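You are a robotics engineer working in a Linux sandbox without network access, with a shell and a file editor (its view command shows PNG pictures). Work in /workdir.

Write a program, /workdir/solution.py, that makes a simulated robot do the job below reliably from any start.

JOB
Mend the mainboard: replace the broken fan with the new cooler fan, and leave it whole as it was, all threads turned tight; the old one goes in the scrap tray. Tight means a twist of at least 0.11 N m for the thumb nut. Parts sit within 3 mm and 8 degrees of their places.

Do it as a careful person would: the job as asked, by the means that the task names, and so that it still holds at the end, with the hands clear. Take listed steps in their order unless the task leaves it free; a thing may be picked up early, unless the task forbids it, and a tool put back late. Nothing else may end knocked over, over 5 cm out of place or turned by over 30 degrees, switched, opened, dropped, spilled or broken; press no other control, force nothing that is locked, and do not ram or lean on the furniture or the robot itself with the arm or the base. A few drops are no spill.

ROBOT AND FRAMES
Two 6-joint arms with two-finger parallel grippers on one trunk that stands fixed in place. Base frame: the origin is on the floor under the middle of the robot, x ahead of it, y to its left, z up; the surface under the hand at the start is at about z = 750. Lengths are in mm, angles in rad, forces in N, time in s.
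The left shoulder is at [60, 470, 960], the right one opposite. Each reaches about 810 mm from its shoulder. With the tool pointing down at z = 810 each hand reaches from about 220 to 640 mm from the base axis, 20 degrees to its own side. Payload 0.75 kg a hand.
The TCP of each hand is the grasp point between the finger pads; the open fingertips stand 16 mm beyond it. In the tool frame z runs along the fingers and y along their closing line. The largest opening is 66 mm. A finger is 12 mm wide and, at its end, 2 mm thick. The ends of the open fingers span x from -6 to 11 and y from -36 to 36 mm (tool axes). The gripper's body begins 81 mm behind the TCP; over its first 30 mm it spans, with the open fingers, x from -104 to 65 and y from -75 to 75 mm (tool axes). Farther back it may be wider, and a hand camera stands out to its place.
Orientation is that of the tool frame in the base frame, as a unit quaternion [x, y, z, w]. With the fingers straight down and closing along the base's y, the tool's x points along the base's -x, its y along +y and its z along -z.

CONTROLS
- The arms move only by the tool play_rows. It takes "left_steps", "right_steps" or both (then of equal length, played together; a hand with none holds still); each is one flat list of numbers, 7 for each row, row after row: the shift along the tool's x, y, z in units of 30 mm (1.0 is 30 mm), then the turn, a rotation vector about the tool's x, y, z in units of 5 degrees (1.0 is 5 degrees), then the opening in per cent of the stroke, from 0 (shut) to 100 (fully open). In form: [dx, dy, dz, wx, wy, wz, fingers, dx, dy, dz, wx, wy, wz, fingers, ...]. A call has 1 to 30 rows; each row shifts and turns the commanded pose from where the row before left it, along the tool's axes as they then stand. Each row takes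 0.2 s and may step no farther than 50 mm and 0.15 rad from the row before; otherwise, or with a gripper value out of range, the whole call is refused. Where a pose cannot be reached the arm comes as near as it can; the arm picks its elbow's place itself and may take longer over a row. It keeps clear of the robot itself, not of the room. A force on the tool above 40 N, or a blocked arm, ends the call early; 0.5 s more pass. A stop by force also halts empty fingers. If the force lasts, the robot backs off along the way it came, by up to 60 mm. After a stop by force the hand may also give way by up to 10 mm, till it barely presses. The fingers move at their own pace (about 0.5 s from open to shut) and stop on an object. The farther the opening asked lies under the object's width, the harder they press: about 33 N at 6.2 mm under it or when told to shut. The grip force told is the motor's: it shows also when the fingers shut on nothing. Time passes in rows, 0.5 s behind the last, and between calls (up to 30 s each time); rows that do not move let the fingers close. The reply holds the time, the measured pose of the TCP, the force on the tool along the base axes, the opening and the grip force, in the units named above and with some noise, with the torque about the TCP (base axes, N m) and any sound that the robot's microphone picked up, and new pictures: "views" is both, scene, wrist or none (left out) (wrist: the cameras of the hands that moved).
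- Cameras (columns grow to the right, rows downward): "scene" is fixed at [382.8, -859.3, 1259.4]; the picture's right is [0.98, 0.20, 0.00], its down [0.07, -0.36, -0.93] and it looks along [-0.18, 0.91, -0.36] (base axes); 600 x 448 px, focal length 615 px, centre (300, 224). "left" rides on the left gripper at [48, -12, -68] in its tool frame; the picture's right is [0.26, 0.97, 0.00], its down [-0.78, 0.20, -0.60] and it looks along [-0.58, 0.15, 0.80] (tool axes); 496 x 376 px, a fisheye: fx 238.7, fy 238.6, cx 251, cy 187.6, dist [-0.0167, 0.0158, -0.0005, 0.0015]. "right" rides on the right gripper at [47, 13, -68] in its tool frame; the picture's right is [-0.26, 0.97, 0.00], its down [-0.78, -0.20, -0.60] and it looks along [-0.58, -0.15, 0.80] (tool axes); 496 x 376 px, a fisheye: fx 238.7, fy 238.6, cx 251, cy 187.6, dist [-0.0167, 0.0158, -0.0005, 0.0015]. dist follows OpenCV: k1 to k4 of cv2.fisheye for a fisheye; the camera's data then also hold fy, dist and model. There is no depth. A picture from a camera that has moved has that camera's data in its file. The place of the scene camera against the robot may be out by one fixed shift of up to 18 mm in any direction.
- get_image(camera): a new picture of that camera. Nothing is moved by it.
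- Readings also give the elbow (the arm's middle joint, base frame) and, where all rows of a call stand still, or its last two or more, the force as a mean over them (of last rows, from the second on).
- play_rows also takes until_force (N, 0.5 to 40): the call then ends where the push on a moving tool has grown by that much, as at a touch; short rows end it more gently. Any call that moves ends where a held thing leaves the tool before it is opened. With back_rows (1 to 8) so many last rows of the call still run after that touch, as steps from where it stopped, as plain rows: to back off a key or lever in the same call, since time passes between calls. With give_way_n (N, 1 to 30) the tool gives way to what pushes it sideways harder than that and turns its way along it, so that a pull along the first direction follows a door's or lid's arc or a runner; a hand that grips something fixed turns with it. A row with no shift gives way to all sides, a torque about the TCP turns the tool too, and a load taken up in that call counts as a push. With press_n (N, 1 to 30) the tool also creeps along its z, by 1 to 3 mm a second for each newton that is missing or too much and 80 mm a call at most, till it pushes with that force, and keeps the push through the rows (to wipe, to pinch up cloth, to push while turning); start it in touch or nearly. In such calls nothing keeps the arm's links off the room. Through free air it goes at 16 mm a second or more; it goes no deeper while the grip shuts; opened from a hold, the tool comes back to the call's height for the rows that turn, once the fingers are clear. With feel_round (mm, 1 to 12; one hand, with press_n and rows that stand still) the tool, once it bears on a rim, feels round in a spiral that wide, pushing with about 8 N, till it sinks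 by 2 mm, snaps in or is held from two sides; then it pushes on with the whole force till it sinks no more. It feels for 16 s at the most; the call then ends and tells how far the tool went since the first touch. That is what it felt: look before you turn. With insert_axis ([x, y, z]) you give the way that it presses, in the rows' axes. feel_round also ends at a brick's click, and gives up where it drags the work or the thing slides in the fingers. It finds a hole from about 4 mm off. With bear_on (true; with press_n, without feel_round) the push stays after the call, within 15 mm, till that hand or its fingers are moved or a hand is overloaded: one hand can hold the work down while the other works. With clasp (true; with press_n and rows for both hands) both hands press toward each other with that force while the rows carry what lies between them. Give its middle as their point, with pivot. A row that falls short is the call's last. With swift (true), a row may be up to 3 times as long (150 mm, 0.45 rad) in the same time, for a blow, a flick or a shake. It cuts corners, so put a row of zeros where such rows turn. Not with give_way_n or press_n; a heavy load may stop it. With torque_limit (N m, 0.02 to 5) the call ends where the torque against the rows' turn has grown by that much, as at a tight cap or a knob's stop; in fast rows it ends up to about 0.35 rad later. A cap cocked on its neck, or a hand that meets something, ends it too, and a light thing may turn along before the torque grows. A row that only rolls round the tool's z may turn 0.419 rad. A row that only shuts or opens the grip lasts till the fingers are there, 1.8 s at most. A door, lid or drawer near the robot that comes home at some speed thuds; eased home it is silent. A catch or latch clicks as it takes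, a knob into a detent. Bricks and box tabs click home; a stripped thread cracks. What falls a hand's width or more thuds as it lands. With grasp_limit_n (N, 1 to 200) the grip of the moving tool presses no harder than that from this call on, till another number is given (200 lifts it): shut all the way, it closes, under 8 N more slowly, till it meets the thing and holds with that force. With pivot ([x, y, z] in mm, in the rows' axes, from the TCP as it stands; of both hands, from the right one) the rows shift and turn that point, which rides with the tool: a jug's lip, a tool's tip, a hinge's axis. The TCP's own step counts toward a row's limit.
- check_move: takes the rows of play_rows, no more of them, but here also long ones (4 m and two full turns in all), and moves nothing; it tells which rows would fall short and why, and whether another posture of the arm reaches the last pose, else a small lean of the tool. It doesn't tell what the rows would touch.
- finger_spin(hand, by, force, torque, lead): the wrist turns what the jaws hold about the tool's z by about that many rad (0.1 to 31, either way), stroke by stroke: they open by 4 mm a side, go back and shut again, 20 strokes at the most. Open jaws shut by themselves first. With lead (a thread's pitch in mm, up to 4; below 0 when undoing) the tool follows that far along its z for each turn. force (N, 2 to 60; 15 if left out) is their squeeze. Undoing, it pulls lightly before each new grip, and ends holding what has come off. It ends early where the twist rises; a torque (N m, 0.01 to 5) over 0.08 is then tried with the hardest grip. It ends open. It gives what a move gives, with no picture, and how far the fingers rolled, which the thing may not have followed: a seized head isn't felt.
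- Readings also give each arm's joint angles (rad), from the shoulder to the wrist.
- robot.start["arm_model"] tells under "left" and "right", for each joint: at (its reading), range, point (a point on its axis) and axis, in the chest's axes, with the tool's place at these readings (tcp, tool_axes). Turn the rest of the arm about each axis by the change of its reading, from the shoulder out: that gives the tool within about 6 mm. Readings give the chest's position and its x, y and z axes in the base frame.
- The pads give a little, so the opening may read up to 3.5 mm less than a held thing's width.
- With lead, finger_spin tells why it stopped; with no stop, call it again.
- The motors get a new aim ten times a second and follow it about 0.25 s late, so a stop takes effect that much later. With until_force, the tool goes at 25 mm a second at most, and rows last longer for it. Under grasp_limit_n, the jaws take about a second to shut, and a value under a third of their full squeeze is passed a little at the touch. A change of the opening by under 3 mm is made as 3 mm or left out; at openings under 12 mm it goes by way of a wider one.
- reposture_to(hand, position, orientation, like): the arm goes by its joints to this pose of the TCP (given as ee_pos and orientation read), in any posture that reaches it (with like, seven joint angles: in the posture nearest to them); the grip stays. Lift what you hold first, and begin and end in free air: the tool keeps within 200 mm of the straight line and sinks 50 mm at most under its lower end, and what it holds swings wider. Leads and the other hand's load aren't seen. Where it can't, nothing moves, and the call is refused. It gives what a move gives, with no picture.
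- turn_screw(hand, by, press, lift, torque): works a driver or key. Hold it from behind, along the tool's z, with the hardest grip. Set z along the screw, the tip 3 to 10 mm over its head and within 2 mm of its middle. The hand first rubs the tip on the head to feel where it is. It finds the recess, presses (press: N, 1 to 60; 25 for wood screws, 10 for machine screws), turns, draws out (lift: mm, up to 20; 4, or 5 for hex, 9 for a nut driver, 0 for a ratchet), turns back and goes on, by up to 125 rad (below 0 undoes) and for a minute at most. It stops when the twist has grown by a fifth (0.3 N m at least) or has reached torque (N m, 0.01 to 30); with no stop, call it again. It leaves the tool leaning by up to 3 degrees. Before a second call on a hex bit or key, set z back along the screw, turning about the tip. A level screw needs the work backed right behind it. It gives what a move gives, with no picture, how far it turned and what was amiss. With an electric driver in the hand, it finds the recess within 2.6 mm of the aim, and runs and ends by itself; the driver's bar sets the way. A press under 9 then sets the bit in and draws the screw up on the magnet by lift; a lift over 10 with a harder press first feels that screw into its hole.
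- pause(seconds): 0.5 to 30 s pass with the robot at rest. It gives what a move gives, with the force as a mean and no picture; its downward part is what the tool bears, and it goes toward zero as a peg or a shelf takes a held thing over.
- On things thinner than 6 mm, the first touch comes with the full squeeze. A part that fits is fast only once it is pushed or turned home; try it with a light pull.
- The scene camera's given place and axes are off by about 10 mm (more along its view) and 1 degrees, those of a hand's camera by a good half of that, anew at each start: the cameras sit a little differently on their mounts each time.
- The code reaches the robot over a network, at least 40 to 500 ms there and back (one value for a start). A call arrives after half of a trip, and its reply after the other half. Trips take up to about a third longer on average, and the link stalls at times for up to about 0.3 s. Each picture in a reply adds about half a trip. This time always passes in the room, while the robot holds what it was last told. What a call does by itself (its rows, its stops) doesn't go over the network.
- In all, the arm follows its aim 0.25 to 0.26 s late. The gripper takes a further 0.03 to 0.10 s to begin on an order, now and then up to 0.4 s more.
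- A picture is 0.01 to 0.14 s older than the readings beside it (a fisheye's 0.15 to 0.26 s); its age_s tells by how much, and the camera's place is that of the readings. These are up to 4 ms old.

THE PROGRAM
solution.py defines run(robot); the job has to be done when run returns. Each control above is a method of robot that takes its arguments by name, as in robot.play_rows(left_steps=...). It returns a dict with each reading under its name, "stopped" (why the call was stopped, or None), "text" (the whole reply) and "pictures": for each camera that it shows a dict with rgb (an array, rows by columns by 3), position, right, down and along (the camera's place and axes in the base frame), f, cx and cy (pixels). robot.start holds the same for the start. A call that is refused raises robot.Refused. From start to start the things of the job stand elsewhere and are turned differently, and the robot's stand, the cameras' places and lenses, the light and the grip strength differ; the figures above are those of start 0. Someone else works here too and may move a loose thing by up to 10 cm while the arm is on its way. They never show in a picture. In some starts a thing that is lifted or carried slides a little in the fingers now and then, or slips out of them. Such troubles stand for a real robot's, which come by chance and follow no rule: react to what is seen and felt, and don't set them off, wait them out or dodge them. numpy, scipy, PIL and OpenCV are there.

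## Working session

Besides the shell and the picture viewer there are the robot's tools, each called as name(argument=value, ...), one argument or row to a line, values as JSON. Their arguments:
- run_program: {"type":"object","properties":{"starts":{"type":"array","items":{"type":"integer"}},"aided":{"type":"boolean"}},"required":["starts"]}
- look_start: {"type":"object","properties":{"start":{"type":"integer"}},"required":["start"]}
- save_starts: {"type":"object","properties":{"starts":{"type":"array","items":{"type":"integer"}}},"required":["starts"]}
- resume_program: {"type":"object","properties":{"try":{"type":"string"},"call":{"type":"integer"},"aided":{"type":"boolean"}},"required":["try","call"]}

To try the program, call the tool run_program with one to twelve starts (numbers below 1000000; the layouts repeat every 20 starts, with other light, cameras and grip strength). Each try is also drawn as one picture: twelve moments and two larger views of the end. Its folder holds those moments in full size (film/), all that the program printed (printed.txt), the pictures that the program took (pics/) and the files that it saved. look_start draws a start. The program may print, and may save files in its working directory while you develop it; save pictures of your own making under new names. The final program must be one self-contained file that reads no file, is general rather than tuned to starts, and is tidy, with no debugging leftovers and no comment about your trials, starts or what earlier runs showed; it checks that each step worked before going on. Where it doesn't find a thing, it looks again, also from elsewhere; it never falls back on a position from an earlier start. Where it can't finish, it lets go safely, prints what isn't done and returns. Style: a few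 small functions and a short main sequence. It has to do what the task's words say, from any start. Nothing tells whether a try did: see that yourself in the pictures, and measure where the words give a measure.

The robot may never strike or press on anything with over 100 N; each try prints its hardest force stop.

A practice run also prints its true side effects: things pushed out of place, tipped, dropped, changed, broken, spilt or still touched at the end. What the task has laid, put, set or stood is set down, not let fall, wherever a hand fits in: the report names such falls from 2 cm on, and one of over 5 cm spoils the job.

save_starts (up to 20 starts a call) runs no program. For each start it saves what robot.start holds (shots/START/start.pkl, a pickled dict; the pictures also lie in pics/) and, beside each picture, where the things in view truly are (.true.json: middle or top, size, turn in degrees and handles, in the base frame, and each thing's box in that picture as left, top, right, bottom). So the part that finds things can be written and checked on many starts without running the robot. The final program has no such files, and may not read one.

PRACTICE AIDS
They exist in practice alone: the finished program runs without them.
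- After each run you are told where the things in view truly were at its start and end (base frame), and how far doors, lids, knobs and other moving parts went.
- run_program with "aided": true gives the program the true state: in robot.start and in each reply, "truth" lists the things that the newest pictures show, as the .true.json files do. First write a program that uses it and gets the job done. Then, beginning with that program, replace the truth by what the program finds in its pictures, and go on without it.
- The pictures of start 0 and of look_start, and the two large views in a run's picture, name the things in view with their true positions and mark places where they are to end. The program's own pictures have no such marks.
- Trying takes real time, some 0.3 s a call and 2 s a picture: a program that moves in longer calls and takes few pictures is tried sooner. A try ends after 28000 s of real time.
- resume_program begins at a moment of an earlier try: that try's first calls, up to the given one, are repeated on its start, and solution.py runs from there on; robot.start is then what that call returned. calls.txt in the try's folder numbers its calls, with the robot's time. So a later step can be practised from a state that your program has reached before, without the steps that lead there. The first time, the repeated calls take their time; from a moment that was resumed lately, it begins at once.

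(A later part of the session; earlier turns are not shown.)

```bash
cd /workdir; ls; cat build.py; wc -l src/*.py solution.py
```

```text
build.py
dev
mont.py
pics
runs
shots
solution.py
src
src_v1
src_v2
src_v3
start0
v
import sys,glob,re
final='--final' in sys.argv
parts=sorted(glob.glob('/workdir/src/[a-y]_*.py'))
s=''.join(open(p).read() for p in parts)
if final:
    s=''.join(l for l in s.splitlines(True) if not re.match(r'\s*(log|checkpoint)\(',l))
for extra in sys.argv[1:]:
    if not extra.startswith('--'): s+='\n'+open(extra).read()
open('/workdir/solution.py','w').write(s.rstrip()+'\n')
compile(s,'solution.py','exec');print(len(s.splitlines()),'lines')
    58 src/a_geometry.py
   105 src/b_models.py
   214 src/c_vision.py
   209 src/d_arm.py
    68 src/e_calibrate.py
   131 src/f_bench.py
   218 src/g_handling.py
   139 src/h_job.py
  1204 solution.py
  2346 total
```

```bash
cd /workdir; cat src/a_*.py src/b_*.py src/c_*.py
```

```text
"""Replace the mainboard's broken fan with the new one and build the stack up again."""
from contextlib import suppress

import cv2
import numpy as np
from scipy.ndimage import distance_transform_edt, gaussian_filter1d, map_coordinates
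from scipy.optimize import least_squares
from scipy.spatial.transform import Rotation

inv, norm = np.linalg.inv, np.linalg.norm
TABLE = 750.0
DICE = np.random.default_rng(0)


class Mishap(Exception):
    """Something did not go as planned; the step begins again."""


# ---------------------------------------------------------------- poses

def pose(place=(0, 0, 0), turn=(0, 0, 0)):
    T = np.eye(4)
    T[:3, :3], T[:3, 3] = Rotation.from_rotvec(turn).as_matrix(), place
    return T


def upright(x, y, z, yaw=0.0):
    return pose((x, y, z), (0, 0, yaw))


def turn_of(T):
    return Rotation.from_matrix(T[:3, :3]).as_rotvec()


def yaw_of(T):
    return np.arctan2(T[1, 0] - T[0, 1], T[0, 0] + T[1, 1])


def raised(T, height):
    return pose((0, 0, height)) @ T


def levelled(T):
    return upright(*T[:3, 3], yaw_of(T))


def apart(A, B):
    return norm(A[:2, 3] - B[:2, 3])


def apply(T, points):
    return np.asarray(points, float) @ T[:3, :3].T + T[:3, 3]


def hand_down(place, yaw=0.0, lean=0.0):
    """Tool pose with the fingers down, leaning about their closing line."""
    return upright(*place, yaw) @ pose(turn=(0, np.pi - lean, 0))


# ---------------------------------------------------------------- shapes of the things
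# A shape is a table of edge points: x, y, outward normal, foot and top height,
# the colour direction in which the inside is brighter, and a flag for thin lines.

ANY, BRIGHT, GOLD = (0, 0, 0), (1, .5, 1), (1, .7, -.3)


def prism(x, y, half_x, half_y, radius, foot, top, tint=ANY, step=3.0):
    """Upright box with rounded corners; a foot of nan is not seen."""
    rows = []
    for angle in np.arange(4) * np.pi / 2:
        n = np.array([np.cos(angle), np.sin(angle)])
        t = np.array([-n[1], n[0]])
        out, half = abs(n) @ (half_x, half_y), abs(t) @ (half_x, half_y) - radius
        for s in np.linspace(-half, half, round(2 * half / step) + 2)[1:-1]:
            rows.append([*(out * n + s * t), *n])
        count = max(2, round(radius * 1.6 / step)) if radius else 0
        for k in range(count):
            d = np.cos((k + .5) * np.pi / 2 / count) * n + np.sin((k + .5) * np.pi / 2 / count) * t
            rows.append([*((out - radius) * n + half * t + radius * d), *d])
    rest = [foot, top, *(np.array(tint) / max(norm(tint), 1)), 0]
    return np.c_[np.array(rows) + (x, y, 0, 0), np.tile(rest, (len(rows), 1))]


def disc(x, y, radius, foot, top, tint=ANY, step=1.0):
    return prism(x, y, radius, radius, radius, foot, top, tint, step)


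def stripe(a, b, z, tint, count=20):
    t = np.subtract(b, a) / norm(np.subtract(b, a))
    rest = [-t[1], t[0], z, z, *(np.array(tint) / norm(tint)), 1]
    return np.c_[np.linspace(a, b, count), np.tile(rest, (count, 1))]


def block(half, radius, foot, top):
    """Corners of a square block with rounded edges."""
    outline = prism(0, 0, half, half, radius, foot, top, step=99)
    return np.vstack([outline[:, [0, 1, 4]], outline[:, [0, 1, 5]]])


# The mainboard on its mat, about the foot of the fan stack.
BOARD = np.vstack(
    [prism(.1, 0, 94.8, 99.75, 0, np.nan, 8.1, (-1, 0, 1), 5),
     prism(.2, 0, 84.8, 84.8, 0, 16.7, 17.4, (-1, -.4, -1), 5),
     prism(-3.95, -77.9, 26.1, 5.05, 0, np.nan, 30.8, BRIGHT),
     disc(-51.8, 0, 10.6, np.nan, 21.7, BRIGHT, 3),
     stripe((-72, -16), (-72, 66), 28.6, GOLD)]
    + [stripe((-60, y), (50, y), 23.75, GOLD) for y in (-65.9, -55.9)]
    + [prism(x, y, 2.75, 2.8, 0, np.nan, 27.7, BRIGHT) for x in (-67.2, 55.6) for y in (-65.9, -55.9)]
    + [disc(-26 + 12.48 * k, 61.9, 3.35, 26.5, 26.5, BRIGHT, 3) for k in range(6)]
    + [prism(x, y, half, half, 0, 17.6, 19.1, (.5, -1, .3))
       for x, y, half in ((-54.75, -34.95, 8.9), (-53.25, 25.4, 4.4), (-52.8, 52.9, 6.95))]
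    + [prism(74.9, y, 11.1, half, 0, top, top, BRIGHT) for y, half, top in
       ((-56, 7, 47.6), (-24, 16, 30.6), (9.9, 9, 45.6), (34.9, 9, 45.6), (57.9, 8, 33.6))])
# What stands in the hand's way on it: middle, half sizes and top.
BOARD_BOXES = ((0, 0, 95, 100, 18), (-4, -78, 26, 5, 31), (-6, -61, 64, 9, 28), (-72, 25, 5, 45, 29),
               (5, 55, 36, 12, 27), (75, 2, 11, 65, 48), (0, 0, 31, 31, 121))
STUDS, STUD_TOP = ((-20, 20), (20, -20)), 110.6
TRAY, TRAY_FLOOR = (65, 65, 30), 4.0  # half sizes and top of the scrap tray; height of its floor

# One finger with the jaws shut, in the tool frame: corners round it, and points of its outline in the hand's camera.
TIP, PAD = 16.0, 3.5  # how far the fingertips stand beyond the TCP, and the middle of the pads beside it
FINGER = np.array([(9, 0, TIP), (-2, 0, TIP), (9, 2, TIP), (-2, 2, TIP), (16, 8, -11), (-12, 0, -17), (25, 0, -38),
                   (25, 14, -38), (-25, 0, -50), (-25, 14, -50), (32, 0, -48), (32, 18, -48)], float)
FINGER_OUTLINE = np.vstack([np.linspace((8.6, .85, TIP), (13.2, 7.7, -4), 9)[1:],
                            np.linspace((8.6, 0, TIP), (-1.4, 0, TIP), 7)[1:-1],
                            np.linspace((-1.4, 0, TIP), (-5, 0, -4), 9)[1:]])
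GRIPPER = np.array([(x, y, -81) for x in np.linspace(-104, 65, 6) for y in np.linspace(-75, 75, 5)]
                   + [(x, y, -60) for x in (35, 70) for y in (-35, 0, 35)]
                   + [(x, y, z) for x, z in ((-165, -100), (-165, -130), (50, -200)) for y in (-40, 40)])
TRUNK = 160.0  # the hands stay farther ahead than this


def fingers(width, finger=FINGER):
    return [(finger + (0, width / 2, 0)) * (1, side, 1) for side in (1, -1)]


class Part:
    """A loose part. Its frame is the middle of its foot; `seat` is its place on the board."""

    def __init__(self, name, half, height, seat, hues=None, hue_radius=5.0, seated=True):
        self.name, self.half, self.height, self.seat = name, half, height, upright(*seat)
        self.hues, self.hue_radius = hues, hue_radius
        self.round, self.threaded = half < 20, "nut" in name
        self.opening = min(2 * half + 13, 64)
        self.body = block(half, 4, 0, height)
        self.seated, self.place = seated, None  # `place` is where it lies when off its seat
        self.found = self.astray = False  # a part gone astray may lie askew and on top of other things
        if self.round:
            foot, bore = (2.8, 2.1) if self.threaded else (0, 2.7)
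            lines = [disc(0, 0, half, foot, height), disc(0, 0, half, height, np.nan),
                     disc(0, 0, bore, height, height, step=.7)]
        else:
            lines = [prism(0, 0, half, half, 4, 0, height, step=2), disc(0, 0, 22.5, height, height, step=4)]
            lines += [disc(x, y, 2.45, height, height) for x in (-20, 20) for y in (-20, 20)]
            lines += [disc(0, 0, 8.4, height, height, step=1.5)] * ("fan" in name)
        self.shape = np.vstack(lines)

    def lose(self, near):
        self.seated, self.found, self.astray, self.place = False, False, True, levelled(near)

    def grip(self, yaw=0.0, lean=0.0):
        """The tool's pose against the part, with the fingertips a little over its foot."""
        return hand_down((0, 0, 1.2 + 5 * abs(np.sin(lean))), yaw, lean) @ pose((-PAD, 0, -TIP))

# ---------------------------------------------------------------- seeing

class View:
    """A picture of a hand's camera, with the hand's pose at the time."""

    def __init__(self, picture, tool, mount, width):
        self.lens, self.image = picture, picture["rgb"].astype("f4")
        self.tool, self.camera, self.width = tool, tool @ mount, width
        self.to_camera = inv(self.camera)
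        rows, columns = np.indices(self.image.shape[:2])
        dark_rim = np.hypot(columns - picture["cx"], rows - picture["cy"]) > 240
        self.whole = (~dark_rim).astype("u1")
        self.clear = self.without([apply(tool, finger) for finger in fingers(width)], self.whole, 3)

    def pixels(self, points):
        return project(self.lens, apply(self.to_camera, points))

    def without(self, bodies, clear=None, margin=2):
        """Mask of the picture less what these convex bodies hide."""
        clear = (self.clear if clear is None else clear).copy()
        for body in bodies:
            hull = cv2.convexHull(self.pixels(body).round().astype("i4"))
            cv2.fillConvexPoly(clear, hull, 0)
            cv2.polylines(clear, [hull], True, 0, 2 * margin + 1)
        return clear

    def plan(self, centre, half, z, grain, hidden=()):
        """The plane at height z as seen from above: its points, colours and where it shows."""
        steps = np.arange(-half, half + grain / 2, grain)
        points = np.stack(np.meshgrid(centre[0] + steps, centre[1] + steps, [z], indexing="ij"), -1)[:, :, 0]
        uv = self.pixels(points)
        return points, sample(self.image, uv), sample(self.without(hidden), uv) > 0

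    def edges(self, T, shape, reach, clear):
        """Outline points of a shape at T, and the picture's edges next to them."""
        eye = apply(inv(T), self.camera[:3, 3])
        front = ((eye[:2] - shape[:, :2]) * shape[:, 2:4]).sum(1) > 0
        P = np.c_[shape[:, :2], np.where(front, shape[:, 4], shape[:, 5])]
        shape, P = shape[~np.isnan(P[:, 2])], P[~np.isnan(P[:, 2])]
        uv = self.pixels(apply(T, P))
        along = self.pixels(apply(T, P + shape[:, [3, 2, 2]] * (-.1, .1, 0))) - uv
        along /= norm(along, axis=1, keepdims=True)
        across = along[:, ::-1] * (-1, 1)
        s = np.arange(-reach - 3, reach + 3.1, .5)
        line = uv[:, None] + s[:, None] * across[:, None]
        colours = sum(sample(self.image, line + k * along[:, None]) for k in (-1, 0, 1)) / 3
        slope = -2 * gaussian_filter1d(colours, 1.4, axis=1, order=1)
        lines = shape[:, 9] > 0
        slope[lines] = -6 * gaussian_filter1d(colours[lines], 2, axis=1, order=2)
        tint = shape[:, None, 6:9]
        e = np.where(tint.any(2), (slope * tint).sum(2), norm(slope, axis=2))
        peak = (e > np.roll(e, 1, 1)) & (e >= np.roll(e, -1, 1)) & (abs(s) <= reach)
        score = peak * e * np.exp(-.5 * (s / reach) ** 2)
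        i, j = np.arange(len(P)), score.argmax(1)
        a, b, c = e[i, j - 1], e[i, j], e[i, j + 1]
        shift = s[j] + .25 * (a - c) / np.minimum(a - 2 * b + c, -1e-6)
        shown = sample(clear, uv[:, None])[:, 0] > 0
        found = shown & (score[i, j] > 2.5)
        return P[found], (uv + shift[:, None] * across)[found], across[found], shown

    def fit(self, guess, shape, spread, reaches, clear, in_view):
        """Pose at which the shape's outline lies on the picture's edges, and the share of it that does.

        The share counts against what shows of the outline, but against `in_view` of it at least."""
        x, firmness = np.zeros(6), np.diag(1 / np.square(spread))
        nudges = np.array([.05] * 3 + [5e-4] * 3)
        for reach in reaches:
            P, uv, across, shown = self.edges(guess @ pose(x[:3], x[3:]), shape, reach, clear)

            def miss(x):
                return ((self.pixels(apply(guess @ pose(x[:3], x[3:]), P)) - uv) * across).sum(1)

            start, first = x, miss(x)
            J = np.stack([miss(x + d) - first for d in np.diag(nudges)], 1) / nudges
            for width in np.geomspace(reach / 1.5, reach / 5, 6):
                r = first + J @ (x - start)
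                w = 1 / (1 + (r / width) ** 2) ** 2 / (reach / 3) ** 2
                x = x - np.linalg.solve(J.T @ (w[:, None] * J) + firmness, J.T @ (w * r) + firmness @ x)
        return guess @ pose(x[:3], x[3:]), (abs(miss(x)) < .7).sum() / max(shown.sum(), in_view * len(shown))


def project(lens, P):
    """Where points of a fisheye camera's frame show in its picture."""
    r = np.hypot(P[..., 0], P[..., 1]) + 1e-9
    angle = np.arctan2(r, P[..., 2])
    scale = angle * np.polyval([*lens["dist"][::-1], 1], angle ** 2) / r
    return P[..., :2] * scale[..., None] * (lens["f"], lens["fy"]) + (lens["cx"], lens["cy"])


def finger_misfit(views):
    """A function of the camera's mount: by how many pixels it misses the fingers, which are dark in all views."""
    grey = np.max([view.image for view in views], (0, 3))
    grey = cv2.resize(grey, None, fx=3, fy=3, interpolation=cv2.INTER_CUBIC)
    dark = grey < .9 * np.percentile(grey[300:900, 300:1200], [10, 70]).mean()
    outside = (distance_transform_edt(~dark) - distance_transform_edt(dark) + dark - .5) / 3
    outline = np.vstack(fingers(views[-1].width, FINGER_OUTLINE))

    def misfit(mount):
        uv = project(views[-1].lens, apply(inv(mount), outline))
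        return map_coordinates(outside, 3 * uv.T[::-1] + 1, order=1, mode="nearest")
    return misfit


def sample(image, uv):
    return cv2.remap(image, uv[..., 0].astype("f4"), uv[..., 1].astype("f4"), cv2.INTER_LINEAR)


def largest_patch(points, mask):
    """Middle, side lengths and turn of the rectangle round the largest patch of a mask."""
    mask = cv2.morphologyEx(mask.astype("u1"), cv2.MORPH_CLOSE, np.ones((9, 9)))
    count, labels, stats, _ = cv2.connectedComponentsWithStats(mask)
    if count < 2:
        return (0, 0), (0, 0), 0
    middle, sides, degrees = cv2.minAreaRect(points[labels == 1 + stats[1:, 4].argmax()][:, :2].astype("f4"))
    return middle, sides, np.radians((degrees + 45) % 90 - 45)


def fit_board(view, guess, hidden=(), tries=5):
    """The board's pose near a guess, or None."""
    heat_sink, stack = block(31, 1, 18, 47.6), block(28, 8, 47, 118)
    for attempt in range(tries):
        T = guess @ pose(*DICE.normal(size=(2, 3)) * [[4, 4, 10], [.07, .07, .04]]) if attempt else guess
        for reaches in ((14, 10, 7, 5, 3), (3, 2, 1.5)):
            clear = view.without([apply(T, heat_sink), apply(T, stack), *hidden])
            T, share = view.fit(T, BOARD, [15, 15, 15, .1, .1, .1], reaches, clear, .25)
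        if share > .7:
            log('  board', share, attempt, show(inv(guess) @ T))
            return T
    return None


def search_board(view):
    """The board's pose from the largest green patch of the picture, or None."""
    points, colours, shown = view.plan(view.tool[:2, 3], 400, TABLE + 17, 2)
    red, green, blue = np.moveaxis(colours, 2, 0)
    middle, sides, yaw = largest_patch(points, shown & (green > 1.25 * red + 5) & (green > 1.1 * blue))
    for quarter in (0, 1, -1, 2) if min(sides) > 100 else ():
        board = fit_board(view, upright(*middle, TABLE, yaw + quarter * np.pi / 2), tries=40)
        if board is not None:
            return board
    return None


def search_tray(view, near, hidden=()):
    """The tray's pose, where its square takes in the most yellow and the least else, or None."""
    points, colours, shown = view.plan(near, 300, TABLE + 18, 3, hidden)
    red, green, blue = np.moveaxis(colours, 2, 0)
    yellow = (blue < .45 * red) & (green > .65 * red) & (green < 1.05 * red) & (red > 50)
    votes = (shown * (2 * yellow - 1)).astype("f4")
    yaws, spots = np.radians(np.arange(-45, 45, 5)), np.arange(-96, 97, 3)
    squares = [(spots[:, None] + 1j * spots) * np.exp(-1j * yaw) for yaw in yaws]
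    squares = [(np.maximum(abs(s.real), abs(s.imag)) < TRAY[0]).astype("f4") for s in squares]
    scores = np.array([cv2.filter2D(votes, -1, square / square.sum()) for square in squares])
    k, i, j = np.unravel_index(scores.argmax(), scores.shape)
    log('  tray', scores.max(), points[i, j], np.degrees(yaws[k]))
    return upright(*points[i, j, :2], TABLE, yaws[k]) if scores.max() > (.15 if hidden else .4) else None


def has_colour(view, part, T):
    """Whether the top of a part at T shows in the part's colour."""
    ring = apply(T, disc(0, 0, part.hue_radius, 0, part.height)[:, [0, 1, 5]])
    colour = np.median(sample(view.image, view.pixels(ring)[None]), 1, keepdims=True)
    hue, saturation, _ = cv2.cvtColor(colour, cv2.COLOR_RGB2HSV)[0, 0]
    if part.hues is None:
        return saturation < .3
    return saturation > .15 and (hue - part.hues[0]) % 360 < part.hues[1] - part.hues[0]


def fit_part(view, part, guesses, spread, tries=1, least=.5, possible=lambda T: True):
    """The pose near one of the guesses at which a part fits the picture best, or None."""
    best, best_share = None, least
    for attempt in range(tries):
        for guess in guesses:
            T = guess @ pose(*np.reshape(DICE.normal(size=6) * spread, (2, 3))) if attempt else guess
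            T, share = view.fit(T, part.shape, spread, (6, 4, 3, 2, 1.5), view.whole, .9)
            if share > best_share and has_colour(view, part, T) and possible(T):
                best, best_share = T, share
        if best_share > .7:
            break
    log('  fit', part.name, best_share, attempt, None if best is None else show(inv(guesses[0]) @ best))
    return best


def likely_places(view, part, near, reach):
    """Poses of a part lying about as high as `near` at which its outline matches the picture, the best first."""
    points, colours, shown = view.plan(near[:2, 3], reach + 35, near[2, 3] + part.height, 1)
    slope = (cv2.Sobel(colours, -1, 0, 1) + 1j * cv2.Sobel(colours, -1, 1, 0)) / 8
    field = shown * (slope ** 2).sum(2) / ((abs(slope) ** 2).sum(2) + 40)
    yaws = yaw_of(near) + np.radians([0] if part.round else np.arange(-45, 45, 5))
    scores = []
    for yaw in yaws:
        spot, normal = (part.shape[:, :4].copy().view(complex) * np.exp(1j * yaw)).T
        stencil = np.zeros((71, 71), complex)
        np.add.at(stencil, (35 + spot.real.round().astype(int), 35 + spot.imag.round().astype(int)), normal ** 2)
        scores.append(sum(cv2.filter2D(f(field).astype("f4"), -1, f(stencil).astype("f4")) for f in (np.real, np.imag)))
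    score, turn = np.max(scores, 0) / len(part.shape), np.argmax(scores, 0)
    peaks = np.argwhere((score == cv2.dilate(score, np.ones((15, 15)))) & (score > .3))
    log('  peaks', np.sort(score[tuple(peaks.T)])[::-1][:3])
    return [upright(*points[i, j, :2], near[2, 3], yaws[turn[i, j]])
            for i, j in sorted(peaks, key=lambda peak: -score[tuple(peak)])[:20]]


def bare_spots(view, wish, radius):
    """Points of the bench with this much bare wood round them; roomy ones near the wished one first."""
    points, colours, shown = view.plan(wish, 280, TABLE, 2)
    red, green, blue = np.moveaxis(cv2.blur(colours, (3, 3)) + 1, 2, 0)
    warmth = red / blue - 1
    wood = shown & (warmth > .1) & (warmth < 1.4) & (green < 1.02 * red) & (green > .62 * red)
    if wood.any():
        wood &= (red > .6 * np.median(red[wood])) & (warmth > .35 * np.median(warmth[wood]))
    room = 2 * cv2.distanceTransform(np.pad(wood, 1).astype("u1"), cv2.DIST_L2, 5)[1:-1:4, 1:-1:4]
    spots, room = points[::4, ::4][room > radius, :2], room[room > radius]
    return spots[np.argsort(norm(spots - wish, axis=1) - 5 * np.minimum(room, radius + 14))]
```

```bash
cd /workdir; cat src/d_*.py src/e_*.py src/f_*.py
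```

```text
# ---------------------------------------------------------------- the arms

JOINTS = [0, 1, 3, 4, 5, 6]
STROKE = 66.0
CLEAR = TABLE + 155  # height of the TCP on its way
BENT = .38  # least reading of the elbow; straighter than that the arm is hard to steer
FRICTION = np.array([2.0, 11.0, 8.0, 3.5, 5.0, 2.5]) / 1000  # how far a joint trails its aim, rad


class Arm:
    """One arm. Its poses are true ones: readings set right by the joint offsets that calibrate() finds."""

    def __init__(self, robot, side):
        self.robot, self.side = robot, side
        model, chest = robot.start["arm_model"][side], np.array(robot.start["chest position"])
        self.zero, self.range, points, axes = (np.array(model[k])[JOINTS] for k in ("at", "range", "point", "axis"))
        self.points, self.axes = points + chest, axes / norm(axes, axis=1, keepdims=True)
        self.rest = pose(chest + model["tcp"], turn_of(np.array(model["tool_axes"]).T))
        self.handed = np.sign(self.axes[5] @ self.rest[:3, 2])
        self.points[5], self.axes[5] = self.rest[:3, 3], self.handed * self.rest[:3, 2]
        self.offsets = np.zeros(6)
        self.read(robot.start)
        lens = robot.start["pictures"][side]
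        self.mount = inv(self.tool) @ pose(lens["position"], turn_of(np.c_[lens["right"], lens["down"], lens["along"]]))
        self.aim, self.sag, self.way, self.opening = self.q.copy(), np.zeros(6), np.zeros(6), STROKE
        self.load, self.held = None, None  # the part in the fingers, and its pose in the tool frame

    def chain(self, q):
        """Tool pose at these joint angles, and its Jacobian."""
        T, lines = np.eye(4), []
        for point, axis, angle in zip(self.points, self.axes, q - self.zero):
            lines.append((apply(T, point), T[:3, :3] @ axis))
            step = pose(turn=axis * angle)
            step[:3, 3] = point - step[:3, :3] @ point
            T = T @ step
        T, (points, axes) = T @ self.rest, np.swapaxes(lines, 0, 1)
        return T, np.c_[np.cross(axes, T[:3, 3] - points), axes].T

    def solve(self, goal, q):
        """Joint angles near q that give this pose, or None."""
        for _ in range(30):
            T, J = self.chain(q)
            error = np.r_[goal[:3, 3] - T[:3, 3], turn_of(goal @ inv(T))]
            if norm(error[:3]) < .01 and norm(error[3:]) < 1e-4:
                return q
            step = np.linalg.solve(J, error)
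            q = q + step * min(1, .4 / abs(step).max())
        return None

    def joints_for(self, goal, spare=.07):
        """Readings at which the tool is at this pose with some travel to spare in each joint, or None."""
        heading = np.arctan2(*(goal[:2, 3] - self.points[0, :2])[::-1]) * self.axes[0, 2]
        q = np.array([heading, .3, 1.5, 0, 1.3, 0])
        q[5] = self.handed * yaw_of(inv(self.chain(q)[0]) @ goal)
        q = self.solve(goal, q)
        if q is None:
            return None
        q = (q - self.offsets + np.pi) % (2 * np.pi) - np.pi
        return q if min(*(q - self.range[:, 0]), *(self.range[:, 1] - q), q[2] - BENT) > .05 + spare else None

    def joints_at(self, goal):
        q = self.joints_for(goal, spare=0.0)
        if q is None:
            raise Mishap(f"the {self.side} hand cannot reach {goal[:3, 3].round()}")
        return q

    def read(self, reply):
        """Take over a reply. The joint angles read coarsely, so the tool's pose refines them."""
        q = np.array(reply[self.side + "_joint angles"])[JOINTS]
        T, J = self.chain(q)
        told = pose(reply[self.side + "_ee_pos"], Rotation.from_quat(reply[self.side + "_orientation"]).as_rotvec())
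        weights = np.array([8, 8, 8, 1600, 1600, 1600])
        error = weights * np.r_[told[:3, 3] - T[:3, 3], turn_of(told @ inv(T))]
        J = weights[:, None] * J
        self.q = q + np.linalg.solve(J.T @ J + 1800 ** 2 * np.eye(6), J.T @ error)
        self.width, self.reply = reply[self.side + "_gripper_width"], reply
        return reply

    @property
    def tool(self):
        return self.chain(self.q + self.offsets)[0]

    def play(self, aims, openings=None, **options):
        """Lead the joints through these aims, a row or more for each."""
        path, rows = [self.aim], []
        for aim, self.opening in zip(aims, openings or [self.opening] * len(aims)):
            step = inv(self.chain(path[-1])[0]) @ self.chain(aim)[0]
            limit = .14 if (aim != path[-1])[:5].any() else .41
            count = int(max(norm(step[:3, 3]) / 45, norm(turn_of(step)) / limit, abs(aim - path[-1]).max() / .41)) + 1
            for q in np.linspace(path[-1], aim, count + 1)[1:]:
                step = inv(self.chain(path[-1])[0]) @ self.chain(q)[0]
                rows.append([*step[:3, 3] / 30, *np.degrees(turn_of(step)) / 5, 100 * self.opening / STROKE])
                path.append(q)
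        for first in range(0, len(rows), 30):
            steps = {self.side + "_steps": np.round(rows[first:first + 30], 6).ravel().tolist()}
            self.read(self.robot.play_rows(**steps, **options))
            self.aim = path[min(first + 30, len(rows))]
            stopped = self.reply["stopped"]
            if stopped or "out of reach" in self.reply["text"]:
                self.aim, self.way = self.q + (0 if stopped else self.sag), np.zeros(6)
                raise Mishap(stopped or f"the {self.side} arm fell short")
        if self.load and not self.grips(self.load):
            raise Mishap(f"the {self.load.name} has slipped")

    def grips(self, part):
        return abs(self.width + 1 - 2 * part.half) < 3

    def move(self, goal, pace=30.0, touching=False):
        """Go to a pose in a straight line, `pace` mm a row, leading each joint by its sag and friction."""
        end, start, before = self.joints_at(goal), self.tool, self.q
        swing = abs(end - self.q)
        turning = swing[[0, 3, 5]].sum() + swing[[1, 2, 4]].max()
        count = int(max(norm(goal[:3, 3] - start[:3, 3]) / pace, turning / .1)) + 1
        aims, last = [], self.q
        for share in np.arange(1, count + 1) / count:
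            q = self.q + share * (end - self.q) + self.offsets
            T = self.chain(q)[0]
            T[:3, 3] = start[:3, 3] + share * (goal[:3, 3] - start[:3, 3])
            straight = self.solve(T, q)
            q = (q if straight is None else straight) - self.offsets
            moving = abs(q - last) > 4e-4
            self.way, last = np.where(moving, np.sign(q - last), self.way), np.where(moving, q, last)
            aims.append(q + self.sag + FRICTION * self.way)
        self.play(aims + aims[-1:])
        if not touching:
            slid = (self.q - before) * self.way > .002
            self.sag = np.clip(self.sag + .7 * slid * (self.aim - self.q - FRICTION * self.way - self.sag), -.06, .06)

    def settle(self, goal, within=1.0, pace=30.0):
        """Go to a pose and make up for what the soft joints leave, unless the hand comes to bear just short of it."""
        self.move(goal, pace)
        end = self.joints_at(goal)
        for count in range(12):
            T, J = self.chain(self.q + self.offsets)
            left, force = norm(T[:3, 3] - goal[:3, 3]), self.reply[self.side + "_contact_force"]
            if left < (3 if force[2] > 10 else within) and norm(turn_of(inv(T) @ goal)) < within / 50:
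                break
            if norm(force) > 25:
                raise Mishap(f"something is in the {self.side} hand's way")
            error = end - self.q
            error *= abs(error) * np.maximum(norm(J[:3], axis=0), 60) > .5 * within
            way = np.where(error != 0, np.sign(error), self.way)
            self.play([self.aim + .7 * error + .6 * FRICTION * (way - self.way)] * 2)
            self.way = way
        log('  settled', count, (self.tool - goal)[:3, 3], force)

    def touch_down(self, start, most):
        """Sink from this pose in small steps till the hand bears on something."""
        least = np.inf
        for depth in np.arange(1.5, most + 1, 1.5):
            self.move(raised(start, -depth), touching=True)
            force, lag = self.reply[self.side + "_contact_force"][2], self.tool[2, 3] - start[2, 3] + depth
            log('  sink', depth, lag, force)
            least = min(least, force)
            if force > least + (5 if lag > 2 else 12):
                return

    def travel(self, goal):
        """Go to a pose, over the top of the stack if it is more than a step aside."""
        if apart(self.tool, goal) > 15 or norm(turn_of(inv(self.tool) @ goal)) > .4:
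            for T in (self.tool, goal):
                if T[2, 3] < CLEAR - 8:
                    self.move(raised(T, CLEAR - T[2, 3]))
        self.move(goal)

    def reaches(self, goal):
        """Whether the hand can come down to this pose and a little round it."""
        out = goal[:2, 3] - self.points[0, :2]
        far = pose((*8 * out / norm(out), 0)) @ goal
        return all(self.joints_for(T) is not None for T in (far, raised(far, CLEAR - goal[2, 3])))

    def eased(self, roll=None):
        """The aim that leaves no pull on the joints, so that they stay put; with the wrist turned to `roll`."""
        aim = self.aim - FRICTION * self.way
        self.way = np.zeros(6)
        return aim if roll is None else np.r_[aim[:5], roll]

    def jaws(self, opening):
        aim = self.eased()
        self.play([aim, aim], [self.opening, opening])

    def let_go(self, opening):
        """Stop pressing and open the fingers."""
        self.load, self.way = None, np.zeros(6)
        self.play([self.q + self.sag] * 3, [self.opening, self.opening, opening])

    def look(self):
        self.play([self.eased()], views="wrist")
        return View(self.reply["pictures"][self.side], self.tool, self.mount, self.width)

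    def calibrate(self, sights, board, nominal):
        """Joint offsets, camera mount and board pose from sights (readings, view, board as seen in it)."""
        def unpack(x):
            return x[:6], pose(x[6:9]) @ nominal @ pose(turn=x[9:12]), upright(*board[:2, 3], TABLE, yaw_of(board)) @ upright(*x[12:])

        def misfit(x):
            offsets, mount, place = unpack(x)
            errors = [inv(place) @ self.chain(q + offsets)[0] @ mount @ view.to_camera @ seen for q, view, seen in sights]
            errors = [np.r_[E[:3, 3], 150 * turn_of(E)] / .3 for E in errors]
            return np.hstack([*errors, weight * off_fingers(mount), x / spread])

        off_fingers, weight = finger_misfit([view for _, view, _ in sights]), 1.5 * (len(sights) > 4)
        spread = np.array([.001, .01, .01, .08, .02, .05, 7, 3, 7, .01, .01, .01, 99, 99, 1, 1])
        best = least_squares(misfit, np.zeros(16), x_scale=spread, loss="soft_l1", f_scale=2)
        self.offsets, self.mount, board = unpack(best.x)
        log('  calibration', np.degrees(self.offsets), best.x[6:9], np.median(abs(best.fun[:-58])), best.fun[:-58].std(), best.fun[-58:-16].std())
        return board



# ---------------------------------------------------------------- getting to know the arms

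HOME = {"left": hand_down((230, 290, 1010), -.4), "right": hand_down((330, -500, 1000))}
SIGHTS = ((0, 0, 0), (0, .4, 0), (0, 0, 1.2), (0, 0, 2.4), (-1, .35, .3), (1, .35, -.3), (0, 0, -2.4), (0, 0, -1.2))


def headroom(T):
    """Whether the hand keeps clear of the lamp and the shelf at the far left of the bench."""
    return (apply(T, [(0, 0, -80), (-150, 0, -110)]) @ (1, .5, 0)).max() < 500


def look_at(arm, target, distance, swing=0.0, lean=0.0, roll=0.0):
    """A view of the target from a pose within reach, or None."""
    heading = np.arctan2(*(target[:2] - arm.points[0, :2])[::-1])
    for more in np.arange(0, 1.01, .1):
        T = upright(*target, heading) @ pose(turn=(0, -more, 0)) @ hand_down((0, 0, 0), swing, lean * (1 - .6 * more))
        T = T @ pose(turn=(0, 0, roll)) @ pose(-arm.mount[:3, 3] - (distance + 230 * more) * np.array([-.25, 0, .97]))
        if T[2, 3] > CLEAR + 5 and headroom(T) and arm.joints_for(T) is not None:
            arm.travel(T)
            return arm.look()
    return None


def find_board(arm):
    """Look for the board from several places."""
    for x, y in ((340, -200), (430, -300), (290, -150), (380, -130), (320, -400)):
        arm.travel(hand_down((x, y, 1010), lean=-.25))
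        view = arm.look()
        board = search_board(view)
        if board is not None:
            return view, board
    raise Mishap("the mainboard is not to be seen")


def calibrate(arm, board, sights):
    """Look at the board from all round to learn the arm's errors. Returns the board's pose."""
    nominal = arm.mount
    for sight in SIGHTS:
        if sights:
            board = arm.calibrate(sights, board, nominal)
        view = look_at(arm, apply(board, (0, 0, 20)), 225, *sight)
        if view is not None:
            seen = fit_board(view, board, tries=20)
            seen = search_board(view) if seen is None else seen
            if seen is not None:
                sights.append((arm.q, view, seen))
    if len(sights) < 5:
        raise Mishap(f"the {arm.side} hand's camera cannot make out the mainboard")
    return arm.calibrate(sights, board, nominal)


def align(arms, boards):
    """Find the offsets of the shoulders at which both arms have the board at one place. Returns that place."""
    def turned(angles):
        return [upright(*arm.points[0], angle) @ pose(-arm.points[0]) @ board
                for arm, board, angle in zip(arms, boards, angles)]

    def misfit(angles):
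        A, B = turned(angles)
        return np.r_[(A - B)[:2, 3], 100 * yaw_of(inv(A) @ B)]

    angles = least_squares(misfit, [0, 0]).x
    log('aligned', np.degrees(angles), misfit(angles), show(turned(angles)[0]))
    for arm, angle in zip(arms, angles):
        arm.offsets[0] += angle * arm.axes[0, 2]
    return turned(angles)[0]


# ---------------------------------------------------------------- the bench

MIDDLE = np.array([300.0, 0.0])  # both hands reach the bench about here
ROUND_ABOUT = np.array([(0, 0), (70, 110), (70, -110), (-50, 150), (-50, -150), (160, 0), (60, 280), (60, -280)])


class Bench:
    """The two arms and what they know of the things."""

    def __init__(self, robot):
        self.left, self.right = Arm(robot, "left"), Arm(robot, "right")
        self.board = self.tray = None
        self.old_fan = Part("broken fan", 25, 15, (0, 0, 47.6), (5, 45))
        self.new_fan = Part("cooler fan", 25, 15, (0, 0, 47.6), (95, 175), seated=False)
        self.covers = [Part("air duct", 25, 14, (0, 0, 62.6), (195, 255), 24),
                       Part("dust filter", 25, 9, (0, 0, 76.6)), Part("grille", 25, 8, (0, 0, 85.6))]
        self.covers += [Part("spacer", 6.5, 10, (*stud, 93.6), (30, 75), 4.6) for stud in STUDS]
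        self.covers += [Part("thumb nut", 9, 12, (*stud, 103.6), (-25, 16)) for stud in STUDS]

    def use(self, arm):
        """Get the other arm out of this one's way."""
        other = self.left if arm is self.right else self.right
        if apart(other.tool, HOME[other.side]) > 60:
            other.travel(HOME[other.side])
        return arm

    def nearer_arm(self, point):
        return self.use(self.left if point[1] > 0 else self.right)

    def others(self, but=None):
        """The parts whose places are known, with those places."""
        return [(part, self.board @ part.seat if part.seated else part.place)
                for part in (self.old_fan, self.new_fan, *self.covers) if part is not but and (part.seated or part.found)]

    def see_board(self, arm, view):
        """Take the board's pose from a view."""
        hidden = [apply(view.tool @ arm.held, arm.load.body)] if arm.load else []
        seen = fit_board(view, self.board, hidden)
        if seen is None:
            raise Mishap("the mainboard is not where it was")
        self.board = seen

    def spot_on_bench(self, view, part, reach):
        """The pose of a part that lies flat within reach of its last place, or None."""
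        spread = [3, 3, .7, .01, .01, 1e-4] if part.round else [3, 3, 2, .01, .01, .05]
        for guess in likely_places(view, part, part.place, reach):
            if all(apart(guess, place) > other.half for other, place in self.others(part)):
                seen = fit_part(view, part, [guess], spread)
                if seen is not None:
                    return levelled(seen)
        return None

    def spot_astray(self, view, part, reach):
        """The pose of a part that may lie askew and at any height, or None."""
        def possible(T):
            free = all(apart(T, place) > 13 or abs(T - place)[2, 3] > (35 if part.round else 6) for place in taken)
            return free and apart(T, part.place) < reach

        taken = [place for other, place in self.others(part) if other.hues == part.hues]
        taken += [self.board @ part.seat] * part.threaded  # a nut on its stud is not to be pulled
        spread = [2, 2, 4, .01, .01, 1e-4] if part.round else [3, 3, 6, .2, .2, .05]
        levels = (upright(*part.place[:2, 3], TABLE + z, yaw_of(part.place)) for z in range(0, 125, 8))
        guesses = [guess for level in levels for guess in likely_places(view, part, level, reach)[:3]]
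        seen = fit_part(view, part, [part.place, *guesses], spread, 4, .68, possible)
        return None if seen is None else raised(seen, max(self.board[2, 3] - seen[2, 3], 0))

    def see_part(self, view, part, reach):
        """Look for a part within reach of its last place, and note where it is."""
        seen = (self.spot_astray if part.astray else self.spot_on_bench)(view, part, reach)
        part.found = seen is not None
        if part.found:
            part.place = seen
            log('seen', part.name, show(part.place), part.astray)
        return part.found

    def views_round(self, place, distance):
        for shift in ROUND_ABOUT:
            target = np.r_[place[:2, 3] + shift, TABLE]
            view = look_at(self.nearer_arm(target), target, distance)
            if view is not None:
                yield view, target[:2]

    def find_part(self, part):
        """Make sure that a part's place is known, looking further and further round its last one."""
        sights = (self.see_part(view, part, 130 if part.astray else 260) for view, _ in self.views_round(part.place, 240))
        if not (part.seated or part.found or any(sights)):
            part.lose(part.place @ pose(DICE.normal(size=3) * 15))
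            raise Mishap(f"the {part.name} is not to be seen")

    def find_tray(self):
        if self.tray is None:
            trays = (search_tray(*sight) for sight in self.views_round(upright(*MIDDLE + (60, 180), 0), 320))
            self.tray = next((tray for tray in trays if tray is not None), None)
        if self.tray is None:
            raise Mishap("the scrap tray is not to be seen")

    def room(self, part, place, grip):
        """How far the open hand stays from the things round a part when it grips it at this place."""
        def distance(points, T, size):
            P = apply(inv(T), points)
            return (np.c_[abs(P[:, :2]), P[:, 2]] - size).max(1).min()

        body = apply(place @ grip, GRIPPER)
        if body[:, 0].min() < TRUNK or body[:, 2].min() < TABLE + 15:
            return 0
        hand = np.vstack([body, apply(place @ grip, np.vstack(fingers(part.opening)))])
        boxes = [(self.board @ pose((x, y, 0)), size) for x, y, *size in BOARD_BOXES]
        boxes += [(T, (other.half, other.half, other.height)) for other, T in self.others(part)]
        boxes += [] if self.tray is None else [(self.tray, TRAY)]
        return min(distance(hand, *box) for box in boxes if distance([place[:3, 3]], *box) > 4)

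    def works(self, arm, part, place, grip):
        return self.room(part, place, grip) > 2 and arm.reaches(place @ grip)

    def grips(self, arm, part, place):
        """The grips with which this arm can take a part there, the plainest and roomiest first."""
        choice = [(min(self.room(part, place, part.grip(yaw, lean)), 7) - 8 * abs(lean) - abs(yaw) / 2, yaw, lean)
                  for yaw in np.radians([0, 90, -90, 180]) for lean in (0, .2, -.2, .4, -.4, .6, -.6)]
        grips = (part.grip(yaw, lean) for _, yaw, lean in sorted(choice, reverse=True))
        return (grip for grip in grips if self.works(arm, part, place, grip))

    def free_places(self, arm, part, wish):
        """Bare places for a part near a wished one, turned like the board."""
        for shift in ROUND_ABOUT[:3]:
            view = look_at(self.use(arm), np.r_[wish + shift, TABLE], 320)
            for spot in [] if view is None else bare_spots(view, wish, part.half + 14):
                place = upright(*spot, self.board[2, 3], yaw_of(self.board))
                if spot[0] > TRUNK + 95 and all(apart(place, T) > other.half + part.half + 24 for other, T in self.others()):
                    yield place
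```

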